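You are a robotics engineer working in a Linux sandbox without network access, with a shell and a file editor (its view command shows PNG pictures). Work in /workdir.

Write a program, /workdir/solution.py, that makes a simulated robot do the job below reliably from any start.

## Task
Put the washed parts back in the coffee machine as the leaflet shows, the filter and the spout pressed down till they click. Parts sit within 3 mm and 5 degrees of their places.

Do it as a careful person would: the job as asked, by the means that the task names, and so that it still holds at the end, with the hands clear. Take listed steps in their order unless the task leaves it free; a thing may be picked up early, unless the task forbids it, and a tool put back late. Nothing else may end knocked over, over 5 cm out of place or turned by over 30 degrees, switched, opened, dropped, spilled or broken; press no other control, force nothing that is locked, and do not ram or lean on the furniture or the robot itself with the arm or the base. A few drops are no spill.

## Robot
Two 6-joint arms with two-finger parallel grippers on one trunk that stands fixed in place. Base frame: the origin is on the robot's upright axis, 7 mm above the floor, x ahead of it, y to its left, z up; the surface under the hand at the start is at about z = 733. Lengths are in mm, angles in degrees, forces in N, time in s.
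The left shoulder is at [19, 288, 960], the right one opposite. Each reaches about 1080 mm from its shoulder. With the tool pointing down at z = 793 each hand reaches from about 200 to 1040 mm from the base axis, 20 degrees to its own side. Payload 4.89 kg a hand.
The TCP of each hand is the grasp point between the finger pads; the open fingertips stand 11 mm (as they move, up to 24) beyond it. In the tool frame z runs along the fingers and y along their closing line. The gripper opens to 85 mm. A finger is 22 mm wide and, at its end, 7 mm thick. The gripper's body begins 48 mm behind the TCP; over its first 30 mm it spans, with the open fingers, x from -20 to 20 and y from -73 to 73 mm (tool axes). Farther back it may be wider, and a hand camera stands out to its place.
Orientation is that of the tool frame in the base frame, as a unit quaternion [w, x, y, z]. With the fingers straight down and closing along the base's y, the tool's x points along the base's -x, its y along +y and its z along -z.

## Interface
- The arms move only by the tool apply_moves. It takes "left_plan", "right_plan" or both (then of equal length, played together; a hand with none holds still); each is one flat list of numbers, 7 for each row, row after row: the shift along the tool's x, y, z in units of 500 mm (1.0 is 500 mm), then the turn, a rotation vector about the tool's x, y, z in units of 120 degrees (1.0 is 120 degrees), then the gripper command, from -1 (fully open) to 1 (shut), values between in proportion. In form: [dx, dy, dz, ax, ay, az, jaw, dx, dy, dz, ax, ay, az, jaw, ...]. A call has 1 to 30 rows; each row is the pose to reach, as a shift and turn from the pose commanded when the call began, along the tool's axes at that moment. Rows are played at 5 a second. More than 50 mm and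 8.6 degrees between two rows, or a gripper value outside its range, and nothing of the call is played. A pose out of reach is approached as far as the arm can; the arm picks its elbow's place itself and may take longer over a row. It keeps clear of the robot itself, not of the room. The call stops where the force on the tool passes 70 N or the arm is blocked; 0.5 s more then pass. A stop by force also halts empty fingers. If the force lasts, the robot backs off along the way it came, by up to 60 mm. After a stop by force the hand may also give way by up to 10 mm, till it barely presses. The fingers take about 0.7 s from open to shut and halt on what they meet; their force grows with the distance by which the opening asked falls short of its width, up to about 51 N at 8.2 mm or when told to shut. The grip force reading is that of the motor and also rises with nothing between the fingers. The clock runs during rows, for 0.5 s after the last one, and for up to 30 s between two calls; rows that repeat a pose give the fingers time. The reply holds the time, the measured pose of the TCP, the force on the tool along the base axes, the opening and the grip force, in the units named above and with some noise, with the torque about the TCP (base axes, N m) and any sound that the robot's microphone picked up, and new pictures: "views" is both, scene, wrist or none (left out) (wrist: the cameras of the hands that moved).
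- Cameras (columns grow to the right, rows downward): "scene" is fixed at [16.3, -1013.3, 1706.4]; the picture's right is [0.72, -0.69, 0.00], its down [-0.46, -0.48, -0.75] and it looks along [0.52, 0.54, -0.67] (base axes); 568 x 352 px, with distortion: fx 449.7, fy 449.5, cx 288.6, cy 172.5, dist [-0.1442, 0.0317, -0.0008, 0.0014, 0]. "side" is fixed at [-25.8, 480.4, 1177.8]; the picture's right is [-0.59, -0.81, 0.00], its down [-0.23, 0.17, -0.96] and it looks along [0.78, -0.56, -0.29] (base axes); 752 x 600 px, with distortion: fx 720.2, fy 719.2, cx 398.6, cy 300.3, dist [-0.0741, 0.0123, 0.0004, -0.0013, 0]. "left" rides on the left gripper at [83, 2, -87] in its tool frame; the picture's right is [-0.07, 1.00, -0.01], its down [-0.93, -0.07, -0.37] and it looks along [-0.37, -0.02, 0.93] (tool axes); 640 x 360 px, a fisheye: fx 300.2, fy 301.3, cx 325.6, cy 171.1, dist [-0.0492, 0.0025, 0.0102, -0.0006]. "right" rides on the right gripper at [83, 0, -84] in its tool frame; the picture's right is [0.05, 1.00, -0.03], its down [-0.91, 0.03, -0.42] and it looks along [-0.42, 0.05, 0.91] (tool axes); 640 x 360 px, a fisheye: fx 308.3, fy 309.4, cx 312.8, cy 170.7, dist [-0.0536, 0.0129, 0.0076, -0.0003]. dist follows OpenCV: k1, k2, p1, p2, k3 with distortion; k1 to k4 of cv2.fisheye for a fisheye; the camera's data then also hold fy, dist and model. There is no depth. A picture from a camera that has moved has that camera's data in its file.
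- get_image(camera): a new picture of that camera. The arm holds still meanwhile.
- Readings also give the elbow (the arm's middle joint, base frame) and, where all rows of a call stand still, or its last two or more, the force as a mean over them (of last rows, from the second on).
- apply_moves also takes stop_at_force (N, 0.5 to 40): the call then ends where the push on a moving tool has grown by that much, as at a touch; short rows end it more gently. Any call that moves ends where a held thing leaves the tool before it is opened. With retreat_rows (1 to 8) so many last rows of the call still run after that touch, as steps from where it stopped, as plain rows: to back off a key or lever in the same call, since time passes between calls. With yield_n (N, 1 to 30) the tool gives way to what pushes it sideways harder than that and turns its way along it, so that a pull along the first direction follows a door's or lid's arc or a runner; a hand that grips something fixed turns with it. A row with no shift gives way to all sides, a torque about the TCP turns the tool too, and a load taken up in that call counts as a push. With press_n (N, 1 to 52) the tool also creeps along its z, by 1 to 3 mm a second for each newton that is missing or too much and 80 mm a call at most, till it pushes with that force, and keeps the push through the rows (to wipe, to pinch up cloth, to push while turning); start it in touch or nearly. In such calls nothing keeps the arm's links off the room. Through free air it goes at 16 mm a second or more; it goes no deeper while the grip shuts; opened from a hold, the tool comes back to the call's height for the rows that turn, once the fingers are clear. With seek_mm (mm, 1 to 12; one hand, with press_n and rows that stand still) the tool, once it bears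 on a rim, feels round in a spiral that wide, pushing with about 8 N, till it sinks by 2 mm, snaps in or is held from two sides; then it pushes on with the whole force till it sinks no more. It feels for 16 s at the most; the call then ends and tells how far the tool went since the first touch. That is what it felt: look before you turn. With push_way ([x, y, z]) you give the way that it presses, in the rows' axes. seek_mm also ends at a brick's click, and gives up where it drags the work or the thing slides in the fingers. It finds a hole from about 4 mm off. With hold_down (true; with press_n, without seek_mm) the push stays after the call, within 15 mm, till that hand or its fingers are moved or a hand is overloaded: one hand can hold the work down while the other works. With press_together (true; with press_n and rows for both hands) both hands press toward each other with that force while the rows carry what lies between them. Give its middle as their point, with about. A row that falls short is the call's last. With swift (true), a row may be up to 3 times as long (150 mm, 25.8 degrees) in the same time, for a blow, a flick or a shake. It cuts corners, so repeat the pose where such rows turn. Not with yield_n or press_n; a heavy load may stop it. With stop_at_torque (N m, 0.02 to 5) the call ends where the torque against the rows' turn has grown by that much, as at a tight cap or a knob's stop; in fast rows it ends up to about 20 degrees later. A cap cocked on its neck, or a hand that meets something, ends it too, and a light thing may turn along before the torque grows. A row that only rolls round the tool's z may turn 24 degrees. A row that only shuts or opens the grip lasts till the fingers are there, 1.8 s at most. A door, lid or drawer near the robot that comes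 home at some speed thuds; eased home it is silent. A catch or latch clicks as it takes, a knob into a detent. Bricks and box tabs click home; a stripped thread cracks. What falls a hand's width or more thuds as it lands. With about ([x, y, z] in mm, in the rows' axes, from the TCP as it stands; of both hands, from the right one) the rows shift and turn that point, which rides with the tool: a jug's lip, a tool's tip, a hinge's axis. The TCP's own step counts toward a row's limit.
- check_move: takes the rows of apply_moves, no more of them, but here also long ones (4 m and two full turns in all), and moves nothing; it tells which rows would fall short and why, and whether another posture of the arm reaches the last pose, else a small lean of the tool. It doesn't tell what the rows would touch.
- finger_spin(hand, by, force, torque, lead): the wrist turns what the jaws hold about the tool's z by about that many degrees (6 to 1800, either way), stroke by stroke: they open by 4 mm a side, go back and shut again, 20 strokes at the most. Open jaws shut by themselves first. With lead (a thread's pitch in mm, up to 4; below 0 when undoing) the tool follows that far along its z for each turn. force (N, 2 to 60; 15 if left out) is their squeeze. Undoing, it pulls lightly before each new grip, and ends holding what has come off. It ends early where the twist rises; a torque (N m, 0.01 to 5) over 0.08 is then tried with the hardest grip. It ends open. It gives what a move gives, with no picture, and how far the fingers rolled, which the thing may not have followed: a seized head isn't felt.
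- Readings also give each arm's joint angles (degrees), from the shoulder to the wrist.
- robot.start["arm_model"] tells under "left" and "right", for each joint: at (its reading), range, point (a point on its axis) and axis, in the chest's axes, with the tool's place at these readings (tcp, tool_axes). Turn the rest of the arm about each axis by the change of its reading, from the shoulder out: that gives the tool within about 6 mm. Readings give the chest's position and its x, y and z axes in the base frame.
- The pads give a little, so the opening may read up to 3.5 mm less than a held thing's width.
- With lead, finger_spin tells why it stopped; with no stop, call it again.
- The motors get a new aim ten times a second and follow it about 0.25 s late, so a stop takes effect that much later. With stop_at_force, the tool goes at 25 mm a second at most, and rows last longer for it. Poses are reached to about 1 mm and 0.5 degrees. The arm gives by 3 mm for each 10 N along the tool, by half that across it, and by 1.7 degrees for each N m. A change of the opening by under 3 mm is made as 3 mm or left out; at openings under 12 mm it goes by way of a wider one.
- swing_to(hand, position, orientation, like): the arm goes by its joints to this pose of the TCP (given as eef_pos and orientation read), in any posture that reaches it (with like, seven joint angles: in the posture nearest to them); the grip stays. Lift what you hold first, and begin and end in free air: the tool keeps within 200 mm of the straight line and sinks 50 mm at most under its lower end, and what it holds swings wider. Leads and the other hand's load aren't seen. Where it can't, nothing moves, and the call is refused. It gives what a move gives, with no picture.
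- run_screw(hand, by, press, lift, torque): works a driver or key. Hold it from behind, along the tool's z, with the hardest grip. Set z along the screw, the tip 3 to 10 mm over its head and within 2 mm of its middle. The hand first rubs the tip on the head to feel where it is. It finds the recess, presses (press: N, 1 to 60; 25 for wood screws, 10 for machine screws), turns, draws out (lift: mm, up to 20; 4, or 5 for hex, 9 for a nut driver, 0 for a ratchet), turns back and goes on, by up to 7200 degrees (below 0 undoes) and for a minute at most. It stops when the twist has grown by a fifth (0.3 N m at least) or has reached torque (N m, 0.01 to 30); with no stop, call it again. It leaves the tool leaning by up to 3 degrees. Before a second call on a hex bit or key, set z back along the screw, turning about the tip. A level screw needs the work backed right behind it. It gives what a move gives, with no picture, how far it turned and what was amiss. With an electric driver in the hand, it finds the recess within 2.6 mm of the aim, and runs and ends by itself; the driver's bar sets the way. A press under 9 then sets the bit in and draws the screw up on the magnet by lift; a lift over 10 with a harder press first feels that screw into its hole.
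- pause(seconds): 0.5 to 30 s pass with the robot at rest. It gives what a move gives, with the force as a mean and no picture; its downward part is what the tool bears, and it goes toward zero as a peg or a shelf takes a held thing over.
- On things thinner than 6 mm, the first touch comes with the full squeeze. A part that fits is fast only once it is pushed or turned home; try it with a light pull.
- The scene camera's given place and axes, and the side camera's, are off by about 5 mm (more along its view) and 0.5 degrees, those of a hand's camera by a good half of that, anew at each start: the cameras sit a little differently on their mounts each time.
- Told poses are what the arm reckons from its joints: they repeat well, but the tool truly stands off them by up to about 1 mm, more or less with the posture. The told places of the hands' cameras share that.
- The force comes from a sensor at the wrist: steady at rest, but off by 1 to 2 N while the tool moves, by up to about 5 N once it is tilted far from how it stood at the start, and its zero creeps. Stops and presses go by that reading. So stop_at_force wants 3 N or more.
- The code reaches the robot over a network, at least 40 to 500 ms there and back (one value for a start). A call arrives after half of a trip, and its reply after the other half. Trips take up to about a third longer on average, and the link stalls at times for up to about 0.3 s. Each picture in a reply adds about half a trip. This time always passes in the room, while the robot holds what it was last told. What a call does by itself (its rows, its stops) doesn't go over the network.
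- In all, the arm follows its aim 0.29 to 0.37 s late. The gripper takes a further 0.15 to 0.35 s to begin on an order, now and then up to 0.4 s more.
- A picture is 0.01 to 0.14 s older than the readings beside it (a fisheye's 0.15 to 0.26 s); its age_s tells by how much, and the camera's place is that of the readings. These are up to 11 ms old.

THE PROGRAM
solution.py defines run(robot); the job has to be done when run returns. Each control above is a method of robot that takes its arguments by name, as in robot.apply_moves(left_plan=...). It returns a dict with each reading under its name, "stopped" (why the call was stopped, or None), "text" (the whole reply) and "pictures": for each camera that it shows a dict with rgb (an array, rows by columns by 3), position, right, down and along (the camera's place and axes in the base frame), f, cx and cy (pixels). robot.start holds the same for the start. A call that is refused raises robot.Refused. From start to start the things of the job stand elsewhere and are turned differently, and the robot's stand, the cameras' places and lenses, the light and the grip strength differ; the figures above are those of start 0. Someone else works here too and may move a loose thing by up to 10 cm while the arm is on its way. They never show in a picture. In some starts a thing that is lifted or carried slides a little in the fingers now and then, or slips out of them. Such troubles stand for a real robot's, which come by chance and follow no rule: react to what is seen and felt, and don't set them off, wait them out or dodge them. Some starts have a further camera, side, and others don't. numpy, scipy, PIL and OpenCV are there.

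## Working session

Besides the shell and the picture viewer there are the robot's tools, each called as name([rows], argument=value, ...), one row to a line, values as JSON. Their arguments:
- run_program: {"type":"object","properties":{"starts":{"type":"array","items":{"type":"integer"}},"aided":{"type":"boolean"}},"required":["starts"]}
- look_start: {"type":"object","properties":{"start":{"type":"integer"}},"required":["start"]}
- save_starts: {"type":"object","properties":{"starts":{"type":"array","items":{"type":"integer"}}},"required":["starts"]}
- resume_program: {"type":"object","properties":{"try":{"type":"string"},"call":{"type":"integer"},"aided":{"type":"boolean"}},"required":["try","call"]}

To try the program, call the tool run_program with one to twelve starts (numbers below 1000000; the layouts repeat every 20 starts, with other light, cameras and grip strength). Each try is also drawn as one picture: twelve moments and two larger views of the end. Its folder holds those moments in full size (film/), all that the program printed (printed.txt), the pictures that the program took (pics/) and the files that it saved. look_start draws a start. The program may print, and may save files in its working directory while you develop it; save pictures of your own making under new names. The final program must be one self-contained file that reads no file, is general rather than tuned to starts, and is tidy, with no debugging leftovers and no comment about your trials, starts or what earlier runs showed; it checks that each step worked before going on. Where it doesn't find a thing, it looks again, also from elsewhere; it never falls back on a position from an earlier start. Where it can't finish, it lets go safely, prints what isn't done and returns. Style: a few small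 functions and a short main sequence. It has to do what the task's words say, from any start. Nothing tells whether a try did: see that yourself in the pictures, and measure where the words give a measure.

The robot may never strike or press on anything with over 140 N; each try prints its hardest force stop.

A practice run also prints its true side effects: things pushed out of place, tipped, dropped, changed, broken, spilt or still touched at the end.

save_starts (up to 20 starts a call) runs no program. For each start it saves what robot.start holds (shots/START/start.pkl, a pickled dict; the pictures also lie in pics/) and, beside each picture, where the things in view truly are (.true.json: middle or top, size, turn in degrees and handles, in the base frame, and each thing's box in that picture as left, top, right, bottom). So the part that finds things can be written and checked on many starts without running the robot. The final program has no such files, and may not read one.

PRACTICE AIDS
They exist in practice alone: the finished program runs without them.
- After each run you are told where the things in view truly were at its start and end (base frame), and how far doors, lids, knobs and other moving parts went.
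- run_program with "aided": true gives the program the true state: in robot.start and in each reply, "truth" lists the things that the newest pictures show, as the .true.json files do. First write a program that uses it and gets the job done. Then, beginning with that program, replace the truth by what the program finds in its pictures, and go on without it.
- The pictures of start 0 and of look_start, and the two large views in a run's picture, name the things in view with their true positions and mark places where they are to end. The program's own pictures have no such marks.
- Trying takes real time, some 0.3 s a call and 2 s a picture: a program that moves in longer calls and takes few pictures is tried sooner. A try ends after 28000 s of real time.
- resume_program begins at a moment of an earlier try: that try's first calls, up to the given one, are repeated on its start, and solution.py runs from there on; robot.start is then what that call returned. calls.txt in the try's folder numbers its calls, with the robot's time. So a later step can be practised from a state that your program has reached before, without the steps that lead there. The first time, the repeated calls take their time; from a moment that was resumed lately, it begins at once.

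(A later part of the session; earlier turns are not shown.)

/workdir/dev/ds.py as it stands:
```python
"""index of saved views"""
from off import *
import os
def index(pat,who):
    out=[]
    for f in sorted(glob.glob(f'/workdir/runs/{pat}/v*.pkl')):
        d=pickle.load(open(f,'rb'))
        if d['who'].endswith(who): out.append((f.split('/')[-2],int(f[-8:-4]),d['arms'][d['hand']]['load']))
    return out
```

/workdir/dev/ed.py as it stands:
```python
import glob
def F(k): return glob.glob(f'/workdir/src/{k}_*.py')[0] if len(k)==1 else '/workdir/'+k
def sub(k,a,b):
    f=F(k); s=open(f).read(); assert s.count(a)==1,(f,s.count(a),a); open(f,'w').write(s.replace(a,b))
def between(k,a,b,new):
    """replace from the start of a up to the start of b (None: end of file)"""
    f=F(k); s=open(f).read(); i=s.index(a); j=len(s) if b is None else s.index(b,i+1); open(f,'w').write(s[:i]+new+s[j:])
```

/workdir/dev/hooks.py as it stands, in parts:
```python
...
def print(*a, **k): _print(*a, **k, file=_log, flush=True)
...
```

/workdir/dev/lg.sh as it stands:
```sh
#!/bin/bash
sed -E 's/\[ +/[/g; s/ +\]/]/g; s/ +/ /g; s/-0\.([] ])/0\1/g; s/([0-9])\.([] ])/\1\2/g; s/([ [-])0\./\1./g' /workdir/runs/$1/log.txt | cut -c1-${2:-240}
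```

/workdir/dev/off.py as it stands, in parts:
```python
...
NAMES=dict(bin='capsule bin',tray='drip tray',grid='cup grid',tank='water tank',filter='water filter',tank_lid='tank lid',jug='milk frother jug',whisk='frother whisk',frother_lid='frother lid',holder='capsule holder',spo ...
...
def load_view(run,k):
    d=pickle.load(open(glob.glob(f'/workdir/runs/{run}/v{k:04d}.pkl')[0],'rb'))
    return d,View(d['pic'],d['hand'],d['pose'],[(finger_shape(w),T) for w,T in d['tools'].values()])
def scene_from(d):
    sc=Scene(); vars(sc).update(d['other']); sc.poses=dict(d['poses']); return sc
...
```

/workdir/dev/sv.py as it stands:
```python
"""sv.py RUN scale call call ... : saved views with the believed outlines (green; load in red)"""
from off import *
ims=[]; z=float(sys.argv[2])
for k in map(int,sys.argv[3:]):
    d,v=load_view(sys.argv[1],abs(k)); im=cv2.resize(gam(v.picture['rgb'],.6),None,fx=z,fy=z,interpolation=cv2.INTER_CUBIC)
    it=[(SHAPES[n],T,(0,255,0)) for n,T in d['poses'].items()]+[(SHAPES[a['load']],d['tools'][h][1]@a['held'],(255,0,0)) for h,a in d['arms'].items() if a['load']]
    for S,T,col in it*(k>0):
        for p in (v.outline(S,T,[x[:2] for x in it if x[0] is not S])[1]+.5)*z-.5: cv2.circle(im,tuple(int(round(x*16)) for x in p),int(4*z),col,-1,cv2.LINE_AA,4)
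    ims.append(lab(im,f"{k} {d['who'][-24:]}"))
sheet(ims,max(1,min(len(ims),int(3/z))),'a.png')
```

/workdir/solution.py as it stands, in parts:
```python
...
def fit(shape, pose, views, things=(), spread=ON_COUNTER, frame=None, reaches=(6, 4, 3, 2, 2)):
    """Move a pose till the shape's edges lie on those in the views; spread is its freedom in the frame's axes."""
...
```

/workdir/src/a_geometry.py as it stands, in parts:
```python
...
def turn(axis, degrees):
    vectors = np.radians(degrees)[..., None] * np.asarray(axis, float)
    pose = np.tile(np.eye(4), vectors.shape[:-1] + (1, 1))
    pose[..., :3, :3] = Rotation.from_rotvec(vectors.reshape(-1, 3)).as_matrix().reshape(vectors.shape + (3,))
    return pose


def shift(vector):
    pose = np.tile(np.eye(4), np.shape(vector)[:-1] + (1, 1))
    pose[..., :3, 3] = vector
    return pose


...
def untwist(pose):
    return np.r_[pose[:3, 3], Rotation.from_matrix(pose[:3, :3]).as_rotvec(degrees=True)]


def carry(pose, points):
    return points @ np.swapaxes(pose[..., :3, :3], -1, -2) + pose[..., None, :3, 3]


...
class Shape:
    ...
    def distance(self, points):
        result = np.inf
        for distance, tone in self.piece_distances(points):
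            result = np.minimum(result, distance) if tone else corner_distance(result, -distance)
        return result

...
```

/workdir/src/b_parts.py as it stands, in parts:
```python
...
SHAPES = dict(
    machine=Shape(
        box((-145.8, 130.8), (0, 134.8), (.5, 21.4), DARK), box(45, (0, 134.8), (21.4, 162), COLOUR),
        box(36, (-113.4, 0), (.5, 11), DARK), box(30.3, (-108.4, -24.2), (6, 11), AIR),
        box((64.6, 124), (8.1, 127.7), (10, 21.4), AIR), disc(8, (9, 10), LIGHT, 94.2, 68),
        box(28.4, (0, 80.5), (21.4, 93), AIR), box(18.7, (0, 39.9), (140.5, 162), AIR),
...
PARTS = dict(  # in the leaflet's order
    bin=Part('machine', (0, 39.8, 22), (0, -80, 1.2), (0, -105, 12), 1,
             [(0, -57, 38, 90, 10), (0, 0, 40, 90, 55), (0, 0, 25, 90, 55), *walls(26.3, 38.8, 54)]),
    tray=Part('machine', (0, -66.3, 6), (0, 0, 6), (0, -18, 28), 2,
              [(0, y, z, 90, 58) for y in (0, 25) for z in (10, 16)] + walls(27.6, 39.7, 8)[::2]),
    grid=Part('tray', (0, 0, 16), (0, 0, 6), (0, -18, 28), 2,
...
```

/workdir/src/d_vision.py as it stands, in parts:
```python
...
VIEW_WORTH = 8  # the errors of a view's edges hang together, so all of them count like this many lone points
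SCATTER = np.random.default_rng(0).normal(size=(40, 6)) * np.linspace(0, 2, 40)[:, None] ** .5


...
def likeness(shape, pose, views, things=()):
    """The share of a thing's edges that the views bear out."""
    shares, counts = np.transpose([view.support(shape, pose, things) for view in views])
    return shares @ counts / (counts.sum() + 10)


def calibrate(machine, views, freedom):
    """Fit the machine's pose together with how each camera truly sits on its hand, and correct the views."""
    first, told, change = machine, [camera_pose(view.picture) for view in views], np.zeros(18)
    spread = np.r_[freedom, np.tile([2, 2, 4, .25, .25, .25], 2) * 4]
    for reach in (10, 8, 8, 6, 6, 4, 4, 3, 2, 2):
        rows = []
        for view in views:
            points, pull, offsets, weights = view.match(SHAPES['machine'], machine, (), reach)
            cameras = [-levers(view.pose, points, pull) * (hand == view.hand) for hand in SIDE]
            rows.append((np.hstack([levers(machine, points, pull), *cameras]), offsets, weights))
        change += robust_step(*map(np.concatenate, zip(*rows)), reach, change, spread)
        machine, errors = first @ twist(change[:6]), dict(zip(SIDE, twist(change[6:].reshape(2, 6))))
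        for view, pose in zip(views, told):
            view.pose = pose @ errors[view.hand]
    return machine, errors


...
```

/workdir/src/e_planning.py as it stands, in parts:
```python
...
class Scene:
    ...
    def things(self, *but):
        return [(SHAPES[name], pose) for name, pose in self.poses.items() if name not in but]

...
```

```bash
cd /workdir && dev/lg.sh 018_start5 200; echo ------; dev/lg.sh 018_start4 200 | tail -40
```

```text
survey ERR [.4 -.3 -1.1] tilt 0/0 counter 742.6 missing set()
#37 t102 bin left w55 tilt 0>0 [884 108 743]
 [#47 stopped in row 5 (left hand): the held thing left the tool;]
the bin is not where it was
 search #47 bin [957.3 324.6 776.6] up [0 0 1] ERR [-.8 0 -1.4] tilt 0/0
#57 t179 bin left w55 tilt 0>0 [887 111 743]
 #67 ERR [1 2.9 -.7] tilt 0/1#71 t225 bin left w10 tilt 10>10 [861 -58 765]
 #81 ERR [.7 1.1 -1.6] tilt 0/0 hand [0 0 0 0 0 0] seat [.1 .1 .1 0 0 0] like .48
 #84 ERR [.9 1.8 -1.3] tilt 0/0 hand [0 0 0 0 0 0] seat [-.1 .2 .2 0 0 0] like .46
 mouth [-.2 -82.2 1.8 .1 .1 0] in [-.5 1.5 1.8 0 0 -.2]
 seen [-.3 -.2 1.6 -.2 .6 -.4] like .30 .71
 goal ERR [.9 1.2 -1.4] tilt 0/0
#94 t288 tray right w58 tilt 0>0 [800 29 749]
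 #106 ERR [1.1 -2.5 -.8] tilt 1/0 hand [-1 .8 -.3 -.1 -.8 0] seat [0 0 0 0 0 0] like .41
 #109 ERR [.7 -2.1 -1.6] tilt 0/0 hand [0 0 0 0 0 0] seat [0 0 0 0 0 0] like .37
 mouth [.3 -.1 8.4 .1 -.1 -.2] in [.3 -.8 3.9 .2 -.2 -.3] SEEK [2.1 -3.2 .2 -.9 .5 -.6] : it sank and bears again, or i
 seen [.6 .6 2.1 -.3 -.2 .2] like .45 .55
 goal ERR [1.8 -.1 -1.4] tilt 0/0
#119 t360 grid left w58 tilt 0>0 [800 29 764]
 #130 ERR [-1 -.7 -1.8] tilt 0/0 hand [.1 .1 0 0 0 0] seat [0 -.1 .1 0 0 0] like .69
 #133 ERR [-.4 -.4 -1.4] tilt 0/0 hand [0 0 0 0 0 0] seat [0 -.3 .1 0 0 0] like .65
 mouth [-.3 -.3 8.6 .3 0 0] in [.4 -.3 .8 0 0 0]
 seen [-.4 .3 .4 .4 .1 0] like .80 .81
 goal ERR [1.2 -.9 -1.9] tilt 0/0
#143 t427 tank right w3 tilt 0>0 [799 -135 753]
 #154 ERR [0 1.7 -1.4] tilt 0/0 hand [0 -.1 0 .1 0 0] seat [-.2 .4 .2 0 0 0] like .58
 #157 ERR [1.1 1.4 -1.4] tilt 0/0 hand [.1 0 0 .1 0 0] seat [0 .4 .1 0 0 0] like .60
 mouth [-.1 .3 13.6 .1 0 .4] in [-.2 .6 -.1 0 .1 -.2]
the right arm was held up
#163 t481 tank right w3 tilt 0>0 [799 -135 753]
the right arm was held up
#164 t484 tank right w3 tilt 0>0 [799 -135 753]
the tank is not where it was
 search #170 tank [954.5 512.8 771.6] up [-1 0 0] ERR [44.4 -61 662.3] tilt 90/0
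GIVEN UP no way to take the tank to its seat
GIVEN UP no way to take the filter to its seat
GIVEN UP no way to take the tank_lid to its seat
#212 t619 jug left w70 tilt 0>0 [890 107 743]
 [#222 stopped in row 11 (left hand): the held thing left the tool;]
the jug is not where it was
 search #222 jug [811.9 179.1 770.6] up [.4 -.9 0] ERR [-1.6 .8 .1] tilt 90/90
#232 t685 jug left w5 tilt 71>20 [890 107 743]
 #242 ERR [-1.2 2.3 -1.2] tilt 1/2#246 t733 jug right w5 tilt 20>20 [962 -23 765]
 #257 ERR [.4 2.8 -.9] tilt 1/1 hand [.2 .6 -.7 -1.2 .2 .7] seat [0 0 0 0 0 0] like .73
 #260 ERR [.3 2.6 -.9] tilt 0/0 hand [.1 .1 0 0 0 0] seat [0 0 0 0 0 0] like .70
 mouth [.4 -.2 9.6 .1 -.3 .2] in [.4 -.1 8.6 0 -.2 .1] SEEK [-3.7 3.9 .9 .5 0 .5] : it sank and bears again, or i
 seen [-4.7 .1 .1 -.7 1.1 .4] like .30 .54
 goal ERR [5.2 -.9 -1.4] tilt 0/0
#270 t800 whisk left w12 tilt 40>40 [962 -23 768]
 #281 ERR [1.9 .3 -.7] tilt 0/0 hand [0 0 0 0 0 0] seat [0 -.1 -.1 0 0 0] like .25
 #284 ERR [2.4 .6 -1.1] tilt 0/1 hand [0 0 0 0 0 0] seat [0 0 0 0 0 0] like .03
 mouth [-.1 .2 14.2 -.2 -.2 0] in [-.2 .1 14.2 -.4 0 -.1] SEEK [1.4 -4.5 -.9 -.1 .2 .6] it sank and bears again, or is
 seen [-3 1.9 -.2 -.1 .7 0] like .32 .43
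 goal ERR [4.8 -2.5 -1.9] tilt 0/0
#295 t880 frother_lid right w22 tilt 20>20 [962 -23 839]
 #306 ERR [-1.9 .9 -1.8] tilt 2/0 hand [-2.1 .4 3.1 -.4 2.5 .2] seat [0 0 0 0 0 0] like .38
 #309 ERR [-1.5 1.4 -1.2] tilt 0/3 hand [0 0 0 0 0 0] seat [0 0 0 0 0 0] like .26
 mouth [.1 .2 7 .2 -.1 .2] in [-.4 -.2 5.3 0 .1 .1] SEEK [-3.9 -1 2.7 .2 .3 -.4] 
 seen [-1.3 -.5 .9 -.1 -.2 0] like .37 .42
 goal ERR [2 .6 -4.1] tilt 0/8
#319 t960 holder right w6 tilt 30>30 [887 -95 876]
 #329 ERR [-1.2 .7 -1.9] tilt 1/1 hand [2.4 .2 4.2 -.2 -.9 .2] seat [0 0 0 0 0 0] like .68
 #332 ERR [-.4 .1 -1.6] tilt 1/1 hand [0 -.1 0 0 0 0] seat [0 0 0 0 0 0] like .68
 mouth [.5 0 31.3 .2 .1 .3] in [.3 .1 28.5 -.3 -.2 .2] SEEK [-.6 .5 28.4 -.1 0 -.7] 
 #338 ERR [-1.1 .3 -1.7] tilt 0/0 hand [0 0 0 0 0 0] seat [0 0 0 0 0 0] like .61
 #341 ERR [-1.6 .2 -1.7] tilt 0/1 hand [0 0 0 0 0 0] seat [0 0 0 0 0 0] like .67
 mouth [-.4 0 30.5 .2 0 -.3] in [-.3 .3 28.4 0 .2 -.3] SEEK [-1.2 .4 28.3 -.1 .1 -.7] 
 #347 ERR [-1 .5 -1.6] tilt 0/1 hand [0 0 0 0 0 0] seat [0 0 0 0 0 0] like .61
 #350 ERR [-1.3 .5 -2.2] tilt 0/0 hand [0 0 0 0 0 0] seat [0 0 0 0 0 0] like .66
 mouth [-.3 0 30.7 .2 -.3 -.2] in [-.4 0 28.2 0 .2 -.1] SEEK [-1.3 .1 28.2 -.2 0 -.7] 
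the holder does not go in
 #357 ERR [-1.8 0 -1.7] tilt 0/1#361 t1095 holder right w6 tilt 30>30 [887 -95 876]
 #371 ERR [-1.4 .3 -2.3] tilt 1/1 hand [-.3 .4 1.3 -.3 .7 .4] seat [0 0 0 0 0 0] like .66
 #374 ERR [-1.1 .3 -2] tilt 0/1 hand [0 0 0 0 0 0] seat [0 0 0 0 0 0] like .61
 mouth [0 .4 30.4 .1 -.1 -.2] in [.3 .4 28.5 .1 -.1 -.2] SEEK [-.2 .8 28.5 -.4 .2 -.8] 
 #380 ERR [-1.9 .2 -2] tilt 0/1 hand [0 0 0 0 0 0] seat [0 -.1 0 0 0 0] like .67
 #383 ERR [-1.2 .9 -1.4] tilt 0/1 hand [-.1 0 0 0 0 0] seat [0 0 0 0 0 0] like .65
 mouth [-.5 -.2 30.7 -.1 -.3 .3] in [-.2 -.5 28.5 -.4 .1 .2] SEEK [-.3 .8 28.4 -.4 .1 -.8] 
 #389 ERR [-1.8 .2 -1.5] tilt 0/1 hand [0 0 0 0 0 0] seat [0 0 0 0 0 0] like .66
 #392 ERR [-1.9 .5 -1.8] tilt 0/1 hand [0 0 0 0 0 0] seat [0 -.1 0 0 0 0] like .65
 mouth [.6 .3 30.3 .2 -.1 .3] in [.3 .6 28.4 .1 .1 -.2] SEEK [-.8 .1 28 -.2 .1 -1] 
the holder does not go in
 #399 ERR [-3 0 -3.1] tilt 2/2#403 t1226 holder right w6 tilt 30>30 [887 -95 876]
 [#412 stopped in row 9 (right hand): the held thing left the tool;]
the holder is not where it was
 search #412 holder [865.3 167.7 761.6] up [0 -1 0] ERR [.4 1.4 -.7] tilt 90/90
#423 t1278 holder left w38 tilt 0>0 [835 292 762]
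 #433 ERR [-.6 .8 .9] tilt 90/90#437 t1321 holder left w38 tilt 50>40 [803 -287 743]
the holder is not where it was
 search #444 holder [835.4 317.3 761.6] up [0 -1 0] ERR [-.6 1.4 .3] tilt 90/90
#454 t1364 holder left w38 tilt 50>40 [803 -287 743]
the holder is not where it was
 search #461 holder [836 317.2 761.6] up [0 -1 0] ERR [0 1.4 .2] tilt 90/90
#471 t1414 holder left w38 tilt 50>40 [803 -287 743]
the holder is not where it was
 search #478 holder [835.7 317.3 761.6] up [0 -1 0] ERR [-.3 1.4 .3] tilt 90/90
GIVEN UP holder
 search #488 spout [663.4 285.8 760.6] up [1 0 0] ERR [-1.4 .2 2] tilt 90/90
GIVEN UP no way to take the spout to its seat
calls 500 sim 1504.5 real 1319 in calls 1201
------
#219 t643 whisk left w12 tilt 10>10 [887 137 765]
 #229 ERR [.5 -.5 .2] tilt 1/0 hand [0 0 0 0 0 0] seat [.1 -.1 .1 0 0 0] like .29
 #232 ERR [.6 0 .2] tilt 0/0 hand [0 0 0 0 0 0] seat [.3 .3 .2 0 0 0] like .13
 mouth [-.2 -.3 13.1 -.1 0 .1] in [.1 -.5 .1 -.1 0 .2]
 seen [.2 .6 -.3 .1 -.1 0] like .39 .40
 goal ERR [.1 -.4 -.2] tilt 0/0
#241 t700 frother_lid left w22 tilt 0>0 [887 137 836]
 #251 ERR [-.6 -.2 -.4] tilt 0/0 hand [0 0 0 0 0 0] seat [.4 -.3 .2 0 0 0] like .52
 #254 ERR [-1.2 -.3 -.3] tilt 0/0 hand [0 0 0 0 0 0] seat [.5 -.2 .3 0 0 0] like .56
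 mouth [-.4 .3 8 .5 0 .2] in [-.8 .1 -.5 0 .2 -.3]
 seen [-.3 -.1 -1.8 .2 -.1 0] like .56 .68
 goal ERR [1 -.6 .6] tilt 0/0
#263 t754 holder left w6 tilt 30>30 [921 38 872]
 #273 ERR [1.3 .9 -.2] tilt 0/0 hand [0 -.1 0 0 0 0] seat [-.1 0 -.2 0 0 0] like .59
 #276 ERR [.9 .6 .4] tilt 0/0 hand [0 -.1 0 0 0 0] seat [-.1 .2 -.1 0 0 0] like .66
 mouth [-.5 .5 30.6 .1 -.1 .4] in [.5 .1 -.8 .1 -.3 -.1]
 seen [-.9 -.4 -1 .1 .1 .4] like .62 .69
 goal ERR [.9 .4 1.3] tilt 0/0
 search #286 spout [651.1 90.3 760.3] up [0 0 1] ERR [1.1 .3 .3] tilt 0/0
#296 t844 spout left w36 tilt 0>0 [825 22 860]
the spout is not where it was
 search #303 spout [651.4 90.7 760.3] up [0 0 1] ERR [1.4 .7 .3] tilt 0/0
#313 t896 spout left w36 tilt 0>0 [825 22 860]
the spout is not where it was
 search #320 spout [651.4 90.4 760.3] up [0 0 1] ERR [1.4 .4 .3] tilt 0/0
#330 t949 spout left w36 tilt 0>0 [825 22 860]
the spout is not where it was
 search #337 spout [651.3 90.3 760.3] up [0 0 1] ERR [1.3 .3 .3] tilt 0/0
#347 t1001 spout left w36 tilt 0>0 [825 22 860]
the spout is not where it was
 search #354 spout [649.5 90.4 760.3] up [0 0 1] ERR [-.5 .4 .3] tilt 0/0
#364 t1054 spout left w36 tilt 0>0 [825 22 860]
 [#373 heard: thud]
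 [#373 stopped in row 4 (left hand): the held thing left the tool;]
the spout is not where it was
 search #373 spout [901.8 535.8 760.3] up [0 0 -1] ERR [-9.1 -586.1 -694.3] tilt 180/92
#412 t1185 spout left w36 tilt 0>0 [730 266 781]
the spout is not where it was
GIVEN UP the spout is not where it was
calls 457 sim 1337.6 real 1042 in calls 914
```

```bash
cd /workdir && cat dev/tr.py dev/tr2.py; for r in 017_start2 017_start3 018_start0 018_start4 018_start5 018_start6; do echo $r; grep -n -B2 "left the tool" runs/$r/replies.txt | sed -E "s/ \([0-9.]+\)//" | cut -c1-190; done
```

```text
from ds import *
def agree(S,P,v,th):
    _,_,o,w=v.match(S,P,th,2); w=w/(1-w.sum()/VIEW_WORTH); return (w*np.exp(-(o/.9)**2)).sum()/(len(o)+10)
I=[i for i in index(sys.argv[1],'track')]; rng=np.random.default_rng(1); out=[]
for r,k,n in I:
    d,v=load_view(r,k); a=d['arms'][d['hand']]; w,T=d['tools'][d['hand']]; t=d['truth'][NAMES[n]]; S=SHAPES[n]; P=T@a['held']; th=scene_from(d).things()
    if r.endswith('5') and k>335: continue
    if t['tilt']>1 or P[2,2]<.9995: continue
    P=shift(t['centre']-carry(P,S.centre)[0])@P; pads=T@shift((fingertip(w)-8)*Z)
    pads=shift(pads[:3,3])
    for slide in (0,1):
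        e=np.r_[T[:3,0]*rng.normal()*.6-Z*rng.uniform(2.5,7),T[:3,1]*rng.normal()*.8] if slide else np.zeros(6)
        P0=pads@twist(-e)@inv(pads)@P; sp=np.array([.6,.6,10,.7,.7,.5])
        C=[fit(S,P0,[v],th,(.5,.5,.3,.3,.3,.4),pads,(4,3,2))]+[fit(S,P0,[v],th,sp,pads,(4,3,2),np.array([0,0,-z,0,0,0])) for z in np.arange(0,12,1.5)]
        out.append((n,slide,r[-1],k,np.array([[likeness(S,c,[v],th),agree(S,c,v,th),*untwist(inv(pads)@c@inv(P0)@pads)/sp,*untwist(inv(P)@c)] for c in C])))
pickle.dump(out,open(f'/tmp/tr{sys.argv[2]}.pkl','wb'))
from off import *
D=sum([pickle.load(open(f'/tmp/tr{i}.pkl','rb')) for i in (0,1)],[]); print(len(D))
def ev(col,lam,bonus,show=False):
    R={0:[],1:[]}
    for n,s,r,k,A in D:
        sc=A[:,:2]@col-lam*(A[:,2:8]**2).sum(1); sc[0]+=bonus; e=A[sc.argmax(),8:]; R[s].append([norm(e[:2]),e[2],norm(e[3:5])])
        if show and (norm(e[:2])>2.5 or abs(e[2])>2.2): print(n,s,r,k,e[:5].round(1),A[sc.argmax(),:2])
    return ' | '.join(f'{np.sqrt(np.mean(np.square(v),0))} z{np.mean(v,0)[1]:.1f} bad {np.mean((abs(np.array(v))>[2.5,2.2,9]).any(1)):.2f}' for v in R.values())
for col in ([1,0],[0,1],[.5,.5]):
    for lam,b in ((.005,0),(.02,0),(.01,.04),(.01,.08)): print(col,lam,b,ev(col,lam,b))
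ev([1,0],.01,.04,True)
017_start2
81-81 260.2 install/pick/grip {} [637.3, 137.4, 799.8] F [0.5, 0.9, 1.2] w 9.9 elbow 104.2
82-82 262.8 install/pick/slide {'stop_at_force': 20} [637.2, 137.2, 824.8] F [-0.1, 0.1, 0.3] w 9.9 elbow 103.5
83:83 265.9 seat/travel/follow {} [697.1, 56.4, 870.4] F [0.6, 0.6, 0.8] w 0.0 elbow 87.7 stopped in row 12 (left hand): the held thing left the tool; the commanded pose is now the measured 
--
202-202 613.1 _v/view/picture {'views': 'wrist'} [807.5, -249.2, 767.5] F [-0.3, 0.3, -0.4] w 74.5 elbow 73.1
203-203 614.9 install/pick/slide {'stop_at_force': 8} [808.1, -248.6, 767.2] F [-0.4, 0.2, -0.2] w 74.5 elbow 72.4
204:204 617.1 install/pick/grip {} [807.9, -249.4, 773.7] F [-1.0, 0.2, 0.8] w 0.0 elbow 72.2 stopped in row 1 (right hand): the held thing left the tool; the commanded pose is now the measu
017_start3
228-228 594.2 _v/view/picture {'views': 'wrist'} [836.9, -542.9, 782.5] F [0.4, 0.5, -0.3] w 74.3 elbow 68.1
229-229 595.6 install/pick/slide {'stop_at_force': 8} [835.8, -543.2, 782.5] F [0.1, 0.1, -0.2] w 74.3 elbow 67.8
230:230 597.1 install/pick/grip {} [835.3, -543.1, 788.8] F [0.5, -0.2, -0.2] w 0.0 elbow 67.8 stopped in row 1 (right hand): the held thing left the tool; the commanded pose is now the meas
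--
247-247 641.8 _v/view/picture {'views': 'wrist'} [842.3, -525.3, 782.5] F [0.4, -0.3, -0.1] w 74.3 elbow 67.3
248-248 643.2 install/pick/slide {'stop_at_force': 8} [841.9, -524.4, 782.8] F [0.2, 0.3, 0.1] w 74.3 elbow 67.2
249:249 645.5 install/pick/grip {} [841.3, -524.5, 788.6] F [0.4, 0.4, 1.2] w 0.0 elbow 67.2 stopped in row 1 (right hand): the held thing left the tool; the commanded pose is now the measur
018_start0
018_start4
371-371 1076.4 install/pick/grip {} [648.4, 85.1, 783.6] F [-1.0, 0.0, -0.4] w 36.3 elbow 91.9 stops so far: 1, the hardest at 75 N
372-372 1078.6 install/pick/slide {'stop_at_force': 20} [648.8, 84.8, 808.0] F [-1.2, -0.6, -1.1] w 36.3 elbow 91.3 stops so far: 1, the hardest at 75 N
373:373 1080.1 seat/travel/follow {} [651.2, 83.6, 869.5] F [-1.2, 0.4, -0.4] w 6.3 elbow 88.4 heard: thud stops so far: 1, the hardest at 75 N stopped in row 4 (left hand): the held thing l
018_start5
45-45 144.4 install/pick/grip {} [956.4, 336.2, 787.9] F [0.0, 0.8, -0.1] w 55.3 elbow 27.0
46-46 146.6 install/pick/slide {'stop_at_force': 20} [956.8, 336.0, 813.2] F [0.1, 0.6, -1.3] w 55.3 elbow 25.1
47:47 148.6 set_down/travel/follow {} [956.0, 331.6, 873.2] F [0.0, 0.6, -0.1] w 0.0 elbow 19.1 stopped in row 5 (left hand): the held thing left the tool; the commanded pose is now the meas
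--
220-220 651.3 install/pick/grip {} [718.5, 108.9, 790.8] F [0.7, -0.4, 4.6] w 70.5 elbow 81.6
221-221 653.7 install/pick/slide {'stop_at_force': 20} [718.2, 109.0, 813.8] F [1.1, 0.4, -1.6] w 70.5 elbow 81.1
222:222 656.9 set_down/travel/follow {} [826.1, 100.9, 862.9] F [0.9, 0.8, 0.1] w 56.4 elbow 52.2 stopped in row 11 (left hand): the held thing left the tool; the commanded pose is now the m
--
410-410 1239.5 install/pick/grip {} [724.5, 332.2, 802.4] F [-0.8, -1.4, -1.1] w 6.1 elbow 17.1
411-411 1241.8 install/pick/slide {'stop_at_force': 20} [724.7, 332.5, 827.4] F [-0.5, -1.8, -1.5] w 6.1 elbow 16.3
412:412 1244.3 seat/travel/follow {} [855.2, 135.7, 933.1] F [-0.4, -1.8, -0.9] w 0.0 elbow 36.1 stopped in row 9 (right hand): the held thing left the tool; the commanded pose is now the me
018_start6
98-98 301.8 install/pick/grip {} [518.0, -799.7, 764.7] F [-0.3, 1.1, -0.6] w 58.1 elbow 107.9
99-99 304.1 install/pick/slide {'stop_at_force': 20} [517.9, -799.7, 789.0] F [-0.4, 1.1, -1.0] w 58.1 elbow 107.4
100:100 305.9 seat/travel/follow {} [574.4, -701.6, 812.0] F [-0.8, 0.4, -0.6] w 0.0 elbow 108.2 stopped in row 5 (right hand): the held thing left the tool; the commanded pose is now the me
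```

```bash
cd /workdir && for r in 018_start0 018_start4 018_start5 018_start6; do grep "seat/slide {'stop_at_force': 7}" runs/$r/replies.txt | head -1 | cut -c1-250; done; grep -h "press_n" runs/018_start*/replies.txt | sed -E "s/\{.*\}//; s/stops so far[^N]*N//" | cut -c1-330 | head -12
```

```text
53 167.5 (5.8) install/seat/slide {'stop_at_force': 7} [766.2, -103.6, 819.6] F [0.0, 1.2, -0.5] w 9.9 elbow 51.3
53 164.1 (6.0) install/seat/slide {'stop_at_force': 7} [790.7, 15.9, 826.4] F [-0.7, 0.8, -0.5] w 9.9 elbow 63.1
86 260.5 (6.4) install/seat/slide {'stop_at_force': 7} [811.6, 12.6, 829.7] F [0.7, -0.1, -0.8] w 10.1 elbow 59.0
69 217.7 (5.1) install/seat/slide {'stop_at_force': 7} [661.4, -509.5, 822.5] F [-1.3, 1.2, -0.7] w 9.9 elbow 111.3
145 395.8 (16.1) run/install/seat  [743.9, -98.7, 772.9] F [-0.7, 1.5, 2.8] w 58.0 elbow 47.8 the left tool went since the first touch: [0.1, 1.2, -0.7] stopped in row 3 (left hand): it sank and bears again, or is held from two sides; the commanded pose is now the measured one
154 427.1 (20.4) run/install/seat  [743.4, -99.3, 771.9] F [-2.7, 0.4, 9.9] w 58.0 elbow 48.0 the left tool went since the first touch: [-1.0, 0.5, -1.0]
163 448.4 (8.5) run/install/seat  [742.4, -98.0, 771.6] F [1.0, 0.8, 0.2] w 58.0 elbow 50.5 the left tool went since the first touch: [-0.7, 0.8, -3.4] stopped in row 3 (left hand): it sank and bears again, or is held from two sides; the commanded pose is now the measured one
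188 532.3 (22.4) run/install/seat  [747.6, -98.8, 785.8] F [0.0, 3.0, 6.8] w 58.0 elbow 75.2 the right tool went since the first touch: [2.7, 1.4, -0.5]
197 562.5 (24.9) run/install/seat  [738.3, -97.2, 785.6] F [-0.4, -0.6, 1.6] w 58.0 elbow 78.1 the right tool went since the first touch: [-0.6, 2.1, -2.1] stopped in row 3 (right hand): it sank and bears again, or is held from two sides; the commanded pose is now the measured one
327 917.2 (29.1) run/install/seat  [861.4, -213.6, 855.2] F [-1.1, 3.5, 8.3] w 12.7 elbow 53.5 the right tool went since the first touch: [0.1, -0.7, -0.8]
427 1202.5 (49.7) run/install/seat  [889.6, -25.3, 867.2] F [1.8, 7.2, 6.3] w 21.6 elbow 33.8 the right tool went since the first touch: [-1.1, -5.0, -2.4]
467 1320.6 (16.9) run/install/seat  [907.4, -127.1, 923.7] F [0.6, 0.9, 1.7] w 6.0 elbow 28.7 the right tool went since the first touch: [-1.5, 1.4, -28.2] stopped in row 3 (right hand): it sank and bears again, or is held from two sides; the commanded pose is now the measured one
124 372.6 (24.2) run/install/seat  [923.2, -81.6, 878.9] F [-4.1, -8.2, 7.7] w 2.6 elbow 28.8 the right tool went since the first touch: [3.1, 4.4, 1.5]
162 491.1 (27.5) run/install/seat  [913.8, -58.6, 873.2] F [0.0, 2.0, 6.5] w 12.9 elbow 48.2 the right tool went since the first touch: [0.1, -0.6, -1.5]
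112 339.1 (7.3) run/install/seat  [803.0, 28.3, 778.8] F [0.6, -0.2, 0.8] w 58.0 elbow 42.1 the right tool went since the first touch: [2.3, -0.2, -3.7] stopped in row 3 (right hand): it sank and bears again, or is held from two sides; the commanded pose is now the measured one
263 780.1 (13.9) run/install/seat  [943.3, 1.1, 851.0] F [1.0, -0.7, 1.0] w 5.1 elbow 24.9 the right tool went since the first touch: [4.8, -0.4, -8.0] stopped in row 3 (right hand): it sank and bears again, or is held from two sides; the commanded pose is now the measured one
```

```bash
cd /workdir/dev && python3 - <<'E'
from ed import *
sub('d','''def calibrate(machine''','''def best_fit(shape, pose, views, things, spread, frame=None, tries=10):
    """The likeness and the pose of the best of several fits, begun from guesses all over the spread."""
    frame = shift(carry(pose, shape.centre)[0]) if frame is None else frame
    guesses = np.random.default_rng(0).uniform(-1, 1, (tries, 6)) * np.linspace(0, 4, tries)[:, None] ** .5
    fits = [fit(shape, pose, views, things, spread, frame, (5, 3, 2), guess * spread) for guess in guesses]
    strays = [norm(untwist(inv(frame) @ each @ inv(pose) @ frame) / spread) for each in fits]
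    return max(((likeness(shape, each, views, things) - .01 * stray ** 2, each) for each, stray in zip(fits, strays)),
               key=itemgetter(0))


def calibrate(machine''')
sub('d','''SCATTER = np.random.default_rng(0).normal(size=(40, 6)) * np.linspace(0, 2, 40)[:, None] ** .5
''','')
E
cat > cf.py <<'E'
"""confirm test"""
from ds import *
cv2.setNumThreads(1)
rng=np.random.default_rng(0)
for r in sys.argv[1:]:
  prev=None
  for _,k,_ in index(r,'confirm'):
    d,v=load_view(r,k); sc=scene_from(d); w,T=d['tools'][d['hand']]
    n=min([n for n in PARTS if n in sc.poses],key=lambda n:SHAPES[n].distance(carry(inv(sc.poses[n]),carry(T,np.outer([10,65],Z)))).min())
    S=SHAPES[n]; t=d['truth'].get(NAMES[n]); th=sc.things(n)
    second=prev is not None and prev[0]==n and k-prev[1]<=3
    P=prev[3] if second else sc.poses[n]
    if not t: continue
    sp=(2,2,.7,.01,.01,2)
    V=[prev[2],v] if second else [v]
    l,Q=best_fit(S,P,V,th,sp,tries=6); l1=likeness(S,Q,[v],th)
    a=rng.uniform(0,360); F=shift(turn(Z,a)[:3,0]*rng.uniform(15,50))@P
    lf=best_fit(S,F,[v],th,sp,tries=6)[0]
    e=lambda P:((carry(P,S.centre)[0]-t['centre'])@P[:3,:3]).round(1)
    print(' |' if second else f'\n{r[-1]} {k} {n} {e(P)[:2]}',e(Q),f'{l1:.2f}/{lf:.2f}',end='')
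    prev=(n,k,v,P)
E
export OMP_NUM_THREADS=1; (python3 cf.py 018_start0 018_start4 > /tmp/a.txt & python3 cf.py 018_start5 018_start6 > /tmp/b.txt; wait); cat /tmp/a.txt /tmp/b.txt | sed -E 's/\[ +/[/g; s/ +\]/]/g; s/ +/ /g; s/([ [/-])0\./\1./g'
```

```text
0 40 bin [.3 1.] [.1 .6 -.3] .70/.21 | [.1 .7 -.3] .60/.08
0 65 bin [-.2 3.3] [-.8 3.4 1.5] .27/.19 | [-. . 1.] .62/.18
0 78 bin [-1.5 5.2] [-.9 4.4 1.4] .33/.15 | [-.9 4.4 1.4] .44/.15
0 91 bin [-.6 5.3] [-1.4 4.4 1.4] .37/.08 | [-1.4 4.2 1.3] .44/.30
0 104 bin [-1. 8.3] [-1.1 7.6 1.4] .21/.18 | [-1. 6.7 1.1] .40/.12
0 117 bin [-1. 8.3] [-.4 8.1 1.4] .22/.16 | [-.9 6.1 1.] .39/.24
0 131 tray [.2 .1] [.3 -.1 -.3] .83/.17 | [.4 -.4 -.2] .74/.08
0 174 grid [.5 3.] [.2 .7 -.6] .79/.06 | [.4 -.2 -.6] .78/.06
0 206 tank [-.1 .1] [.4 . -.8] .58/.20 | [.5 -.2 -.8] .58/.22
0 226 tank [.4 2.7] [-. 2. -1.] .47/.27 | [.5 1.7 -1.1] .45/.23
0 246 tank [.4 2.7] [-.1 2.2 -.8] .47/.32 | [.7 1.6 -.8] .48/.25
0 267 tank [.8 1.3] [-.4 .7 -.7] .50/.14 | [-.4 .8 -.7] .53/.18
0 287 filter [13.7 -12.6] [13.5 -12.4 85.1] .14/.15
0 299 filter [.3 .2] [.1 .2 -.6] .76/.17 | [. .1 -.6] .68/.24
0 313 filter [-1. -.] [-.5 -. -.3] .83/.38 | [-.5 -. -.3] .76/.20
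0 340 tank_lid [.5 .7] [-.1 -.7 -1.] .81/.18 | [. -.7 -1.1] .86/.17
0 363 jug [.5 .6] [.1 .9 -.3] .72/.17 | [.2 .8 -.2] .73/.17
0 387 whisk [.5 .3] [.2 .1 -.3] .47/.11 | [-.2 .2 -.3] .44/.15
0 412 frother_lid [.7 .5] [.4 .6 -.4] .86/.09 | [.4 .3 -.3] .74/.14
0 438 holder [1.1 .3] [.6 -.1 -.3] .71/.18 | [.5 -.3 -.3] .69/.16
0 453 holder [-1.5 -.6] [-.8 -.3 -.4] .68/.17 | [-.7 -.3 -.4] .67/.18
0 488 spout [.7 -.6] [1. .5 -.3] .69/.15 | [1. .7 -.2] .55/.10
4 40 bin [-.3 .9] [.4 .8 .2] .65/.18 | [.3 .6 .2] .59/.13
4 64 tray [-2.7 -1.1] [-1.1 -.2 .2] .72/.15 | [-.9 -.2 .2] .63/.12
4 87 grid [-.5 .8] [-.4 .8 -.3] .87/.12 | [-.3 .8 -.3] .83/.14
4 110 tank [-1.1 .7] [-.7 .7 -.2] .56/.13 | [-.4 .9 -.2] .57/.16
4 134 filter [-.5 .2] [-.4 .1 -.7] .72/.17 | [-.5 .1 -.6] .72/.17
4 148 filter [.3 1.] [-.3 1.1 .3] .70/.14 | [-.4 1.1 .3] .72/.20
4 176 tank_lid [-.2 1.] [-.9 .1 -.4] .70/.13 | [-.5 -.5 -.4] .69/.11
4 199 jug [-. -.6] [.1 -.9 .3] .78/.13 | [.3 -.6 .4] .56/.19
4 221 whisk [-1.4 -1.] [-1.4 -.9 .3] .54/.14 | [-1.5 -1. .3] .43/.13
4 243 frother_lid [-.7 -.4] [.2 -.3 .3] .83/.10 | [.3 -.1 .3] .67/.14
4 265 holder [-.6 -.4] [-.3 -.6 .3] .69/.11 | [-.1 -.7 .3] .72/.10
4 298 spout [1.1 .3] [.4 . .2] .80/.13 | [.4 .1 .2] .78/.13
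4 315 spout [1.4 .7] [.4 .1 .2] .80/.17 | [.4 -. .1] .81/.15
4 332 spout [1.4 .4] [.4 -.2 .2] .77/.17 | [.4 -.1 .2] .77/.25
4 349 spout [1.3 .3] [.5 -.2 .2] .82/.09 | [.5 -.1 .2] .77/.36
4 366 spout [-.5 .4] [-.2 . .2] .79/.10 | [-.2 .1 .1] .78/.34
4 415 spout [-9.1 -586.1] [-6.6 -585.7 -694.2] .28/.11
5 40 bin [-.5 -.4] [-.3 -.9 -1.3] .73/.15 | [-.2 -1.6 -1.1] .57/.14
5 59 bin [-.8 .] [-1.2 1. -1.3] .75/.27 | [-1. .7 -1.3] .64/.18
5 73 bin [.6 2.1] [.5 1.3 -1.5] .75/.15 | [1.2 1.2 -1.6] .57/.10
5 97 tray [-.2 .7] [.5 -.1 -1.3] .65/.21 | [.7 -.3 -1.2] .55/.20
5 122 grid [-1.8 .9] [-1.3 -. -.8] .72/.29 | [-1.2 -.3 -.9] .72/.12
5 146 tank [-.9 -.4] [-.6 .2 -.9] .64/.18 | [.4 .1 -.9] .58/.16
5 166 tank [6.3 -4.8] [6.4 -4.3 -.8] .26/.21
5 215 jug [-1.1 -.4] [-.9 -.4 -1.4] .71/.16 | [-.8 -.3 -1.3] .77/.15
5 234 jug [-1.6 .8] [-1.6 .7 -.7] .85/.15 | [-1.5 .7 -.7] .77/.16
5 249 jug [-.8 2.6] [.3 2.8 -1.4] .59/.21 | [.5 2.2 -1.4] .64/.16
5 273 whisk [-2.3 -.3] [-2.1 . -1.4] .44/.12 | [-2.5 .1 -1.5] .40/.15
5 298 frother_lid [-1. -.5] [-.5 .3 -1.3] .76/.17 | [-.5 .3 -1.3] .50/.15
5 321 holder [.8 .2] [-.1 -.4 -1.2] .70/.17 | [-.4 -.4 -1.2] .74/.25
5 363 holder [-1.2 .6] [-.1 -.2 -1.5] .73/.16 | [-.3 -.1 -1.5] .74/.10
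5 405 holder [-3.3 .1] [-2.1 -.3 -1.5] .63/.11 | [-1.4 -.1 -1.7] .75/.16
5 425 holder [.4 1.4] [.1 1.4 -.2] .54/.08 | [-.1 1.4 -.2] .71/.13
5 439 holder [-1. 1.4] [.3 1.4 .5] .47/.14 | [-.9 1.4 .3] .30/.12
5 456 holder [-.6 1.4] [. 1.4 .2] .53/.13 | [.5 1.4 .2] .30/.18
5 473 holder [-. 1.4] [.6 1.4 .2] .51/.14 | [.7 1.4 .3] .40/.21
6 41 bin [.8 -1.] [-.5 -.5 .1] .72/.14 | [-.4 -.4 .1] .55/.20
6 56 bin [-1. 3.1] [-1. 2.9 .] .70/.16 | [-1.1 1.9 -.] .66/.13
6 80 tray [-20.4 -59.1] [-19.5 -59.2 .1] .11/.14
6 93 tray [-.9 1.2] [. 1. .1] .69/.22 | [-.7 .3 .1] .62/.13
6 112 tray [-1.4 .8] [-.8 1.2 .1] .68/.10 | [-.5 .1 .2] .63/.23
6 134 grid [-.3 -.5] [-.5 -.8 -.5] .86/.10 | [-.4 -.8 -.5] .83/.12
6 159 tank [-.3 .1] [-.2 -. -.4] .62/.24 | [-.5 -.1 -.4] .64/.23
6 179 tank [.3 1.] [.8 1. -.4] .61/.42 | [.8 .9 -.4] .54/.16
6 199 tank [1.1 .8] [.8 .4 -.4] .56/.19 | [.9 .1 -.4] .59/.19
6 219 tank [1.5 1.8] [1.7 1.7 -.4] .61/.15 | [1.7 1.6 -.4] .52/.42
6 239 filter [-.9 .8] [-.7 .6 .2] .76/.17 | [-.6 .4 .1] .78/.23
6 253 filter [.3 1.] [.5 .8 .1] .73/.23 | [.4 1. .1] .72/.17
6 281 tank_lid [.6 -.7] [1.1 -.9 -.6] .88/.19 | [1.3 -.9 -.5] .84/.12
6 304 jug [.3 .] [.8 .2 .2] .83/.20 | [.8 . .3] .74/.16
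6 327 whisk [.1 .] [-.1 .3 .1] .57/.13 | [-.3 .5 .1] .50/.15
6 350 frother_lid [.7 -.2] [1. .6 .1] .87/.13 | [1.1 .6 .1] .74/.18
6 373 holder [-1. .1] [-1.5 -.4 .1] .77/.06 | [-1.5 -.6 .1] .74/.19
6 405 spout [-2.3 .4] [-1.9 .8 .1] .70/.29 | [-1.4 1.4 .1] .68/.21
```

```bash
cd /workdir/dev && export OMP_NUM_THREADS=1; ./lg.sh 018_start0 160 | head -32; python3 sv.py 018_start0 1 65 67 78
```

```text
survey ERR [0 .6 0] tilt 0/0 counter 732.7 missing set()
#37 t101 bin left w10 tilt 10>10 [849 -117 755]
 #48 ERR [.1 2.6 -.2] tilt 0/0 hand [0 0 0 0 0 0] seat [0 .1 .1 0 0 0] like .46
 #51 ERR [-.9 3.2 -.3] tilt 0/0 hand [0 0 0 0 0 0] seat [-.1 .3 .2 0 0 0] like .44
 mouth [.5 -82 1.4 -.1 -.1 -.2] in [-.7 2.3 1.6 .1 .4 .1]
row 1 steps farther than a row can; nothing moved
#60 t192 bin right w10 tilt 13>13 [849 -117 755]
row 1 steps farther than a row can; nothing moved
#61 t194 bin right w10 tilt 13>13 [849 -117 755]
no clear way
 #73 ERR [.2 .7 .8] tilt 4/8#76 t233 bin right w10 tilt 13>13 [849 -117 755]
no clear way
 #86 ERR [.1 .9 6.5] tilt 2/9#89 t261 bin right w10 tilt 13>13 [849 -117 755]
no clear way
 #99 ERR [.8 3.8 8.6] tilt 0/9#102 t288 bin right w10 tilt 13>13 [849 -117 755]
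no clear way
 #112 ERR [-.5 2.5 9.6] tilt 1/10#115 t315 bin right w10 tilt 13>13 [849 -117 755]
no clear way
 #125 ERR [-.4 4 8.3] tilt 0/9GIVEN UP bin
#128 t344 tray left w58 tilt 0>0 [744 -100 739]
 #139 ERR [.5 .8 4.7] tilt 0/0 hand [0 0 0 0 0 0] seat [0 0 0 0 0 0] like .41
 #142 ERR [.1 1 5.3] tilt 0/0 hand [0 0 0 0 0 0] seat [0 -.1 -.1 0 0 0] like .36
 mouth [.4 -.2 8.7 -.3 -.5 -.3] in [.3 0 5.4 -.2 .1 .3] SEEK [-1.1 -.1 5.1 .5 .1 -.3] it sank and bears again, or is
 #148 ERR [.2 1.1 4.1] tilt 0/1 hand [0 0 0 0 0 0] seat [0 -.1 0 0 0 0] like .43
 #151 ERR [.5 1.2 4.5] tilt 0/0 hand [0 0 0 0 0 0] seat [0 -.1 0 0 0 0] like .48
 mouth [-.3 .2 8.6 -.1 .1 -.2] in [-.2 .5 5.1 .1 .2 0] SEEK [-.2 -.6 4.1 .4 -.2 -.6] 
 #157 ERR [-.4 -.6 .6] tilt 2/1 hand [.2 .5 3.1 -.2 2.6 -.5] seat [0 -.2 -.1 0 0 0] like .50
 #160 ERR [-.5 1.2 -1] tilt 1/1 hand [-1.7 .3 1.6 -.3 -.3 .1] seat [0 0 0 0 0 0] like .61
 mouth [-.2 .3 8.5 .3 -.5 .3] in [-1.3 .4 3 -.3 -.1 -.3] SEEK [-2.4 -.5 -.9 -.4 .3 .3] it sank and bears again, or is
 seen [.2 -1.2 .5 .6 -.6 .1] like .50 .55
 goal ERR [1.7 2.7 -.3] tilt 0/0
#171 t473 grid right w58 tilt 0>0 [744 -100 754]Traceback (most recent call last):
  File "/workdir/dev/sv.py", line 5, in <module>
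    d,v=load_view(sys.argv[1],abs(k)); im=cv2.resize(gam(v.picture['rgb'],.6),None,fx=z,fy=z,interpolation=cv2.INTER_CUBIC)
        ~~~~~~~~~^^^^^^^^^^^^^^^^^^^^
  File "/workdir/dev/off.py", line 27, in load_view
    d=pickle.load(open(glob.glob(f'/workdir/runs/{run}/v{k:04d}.pkl')[0],'rb'))
                       ~~~~~~~~~~~~~~~~~~~~~~~~~~~~~~~~~~~~~~~~~~~~~~^^^
IndexError: list index out of range
```

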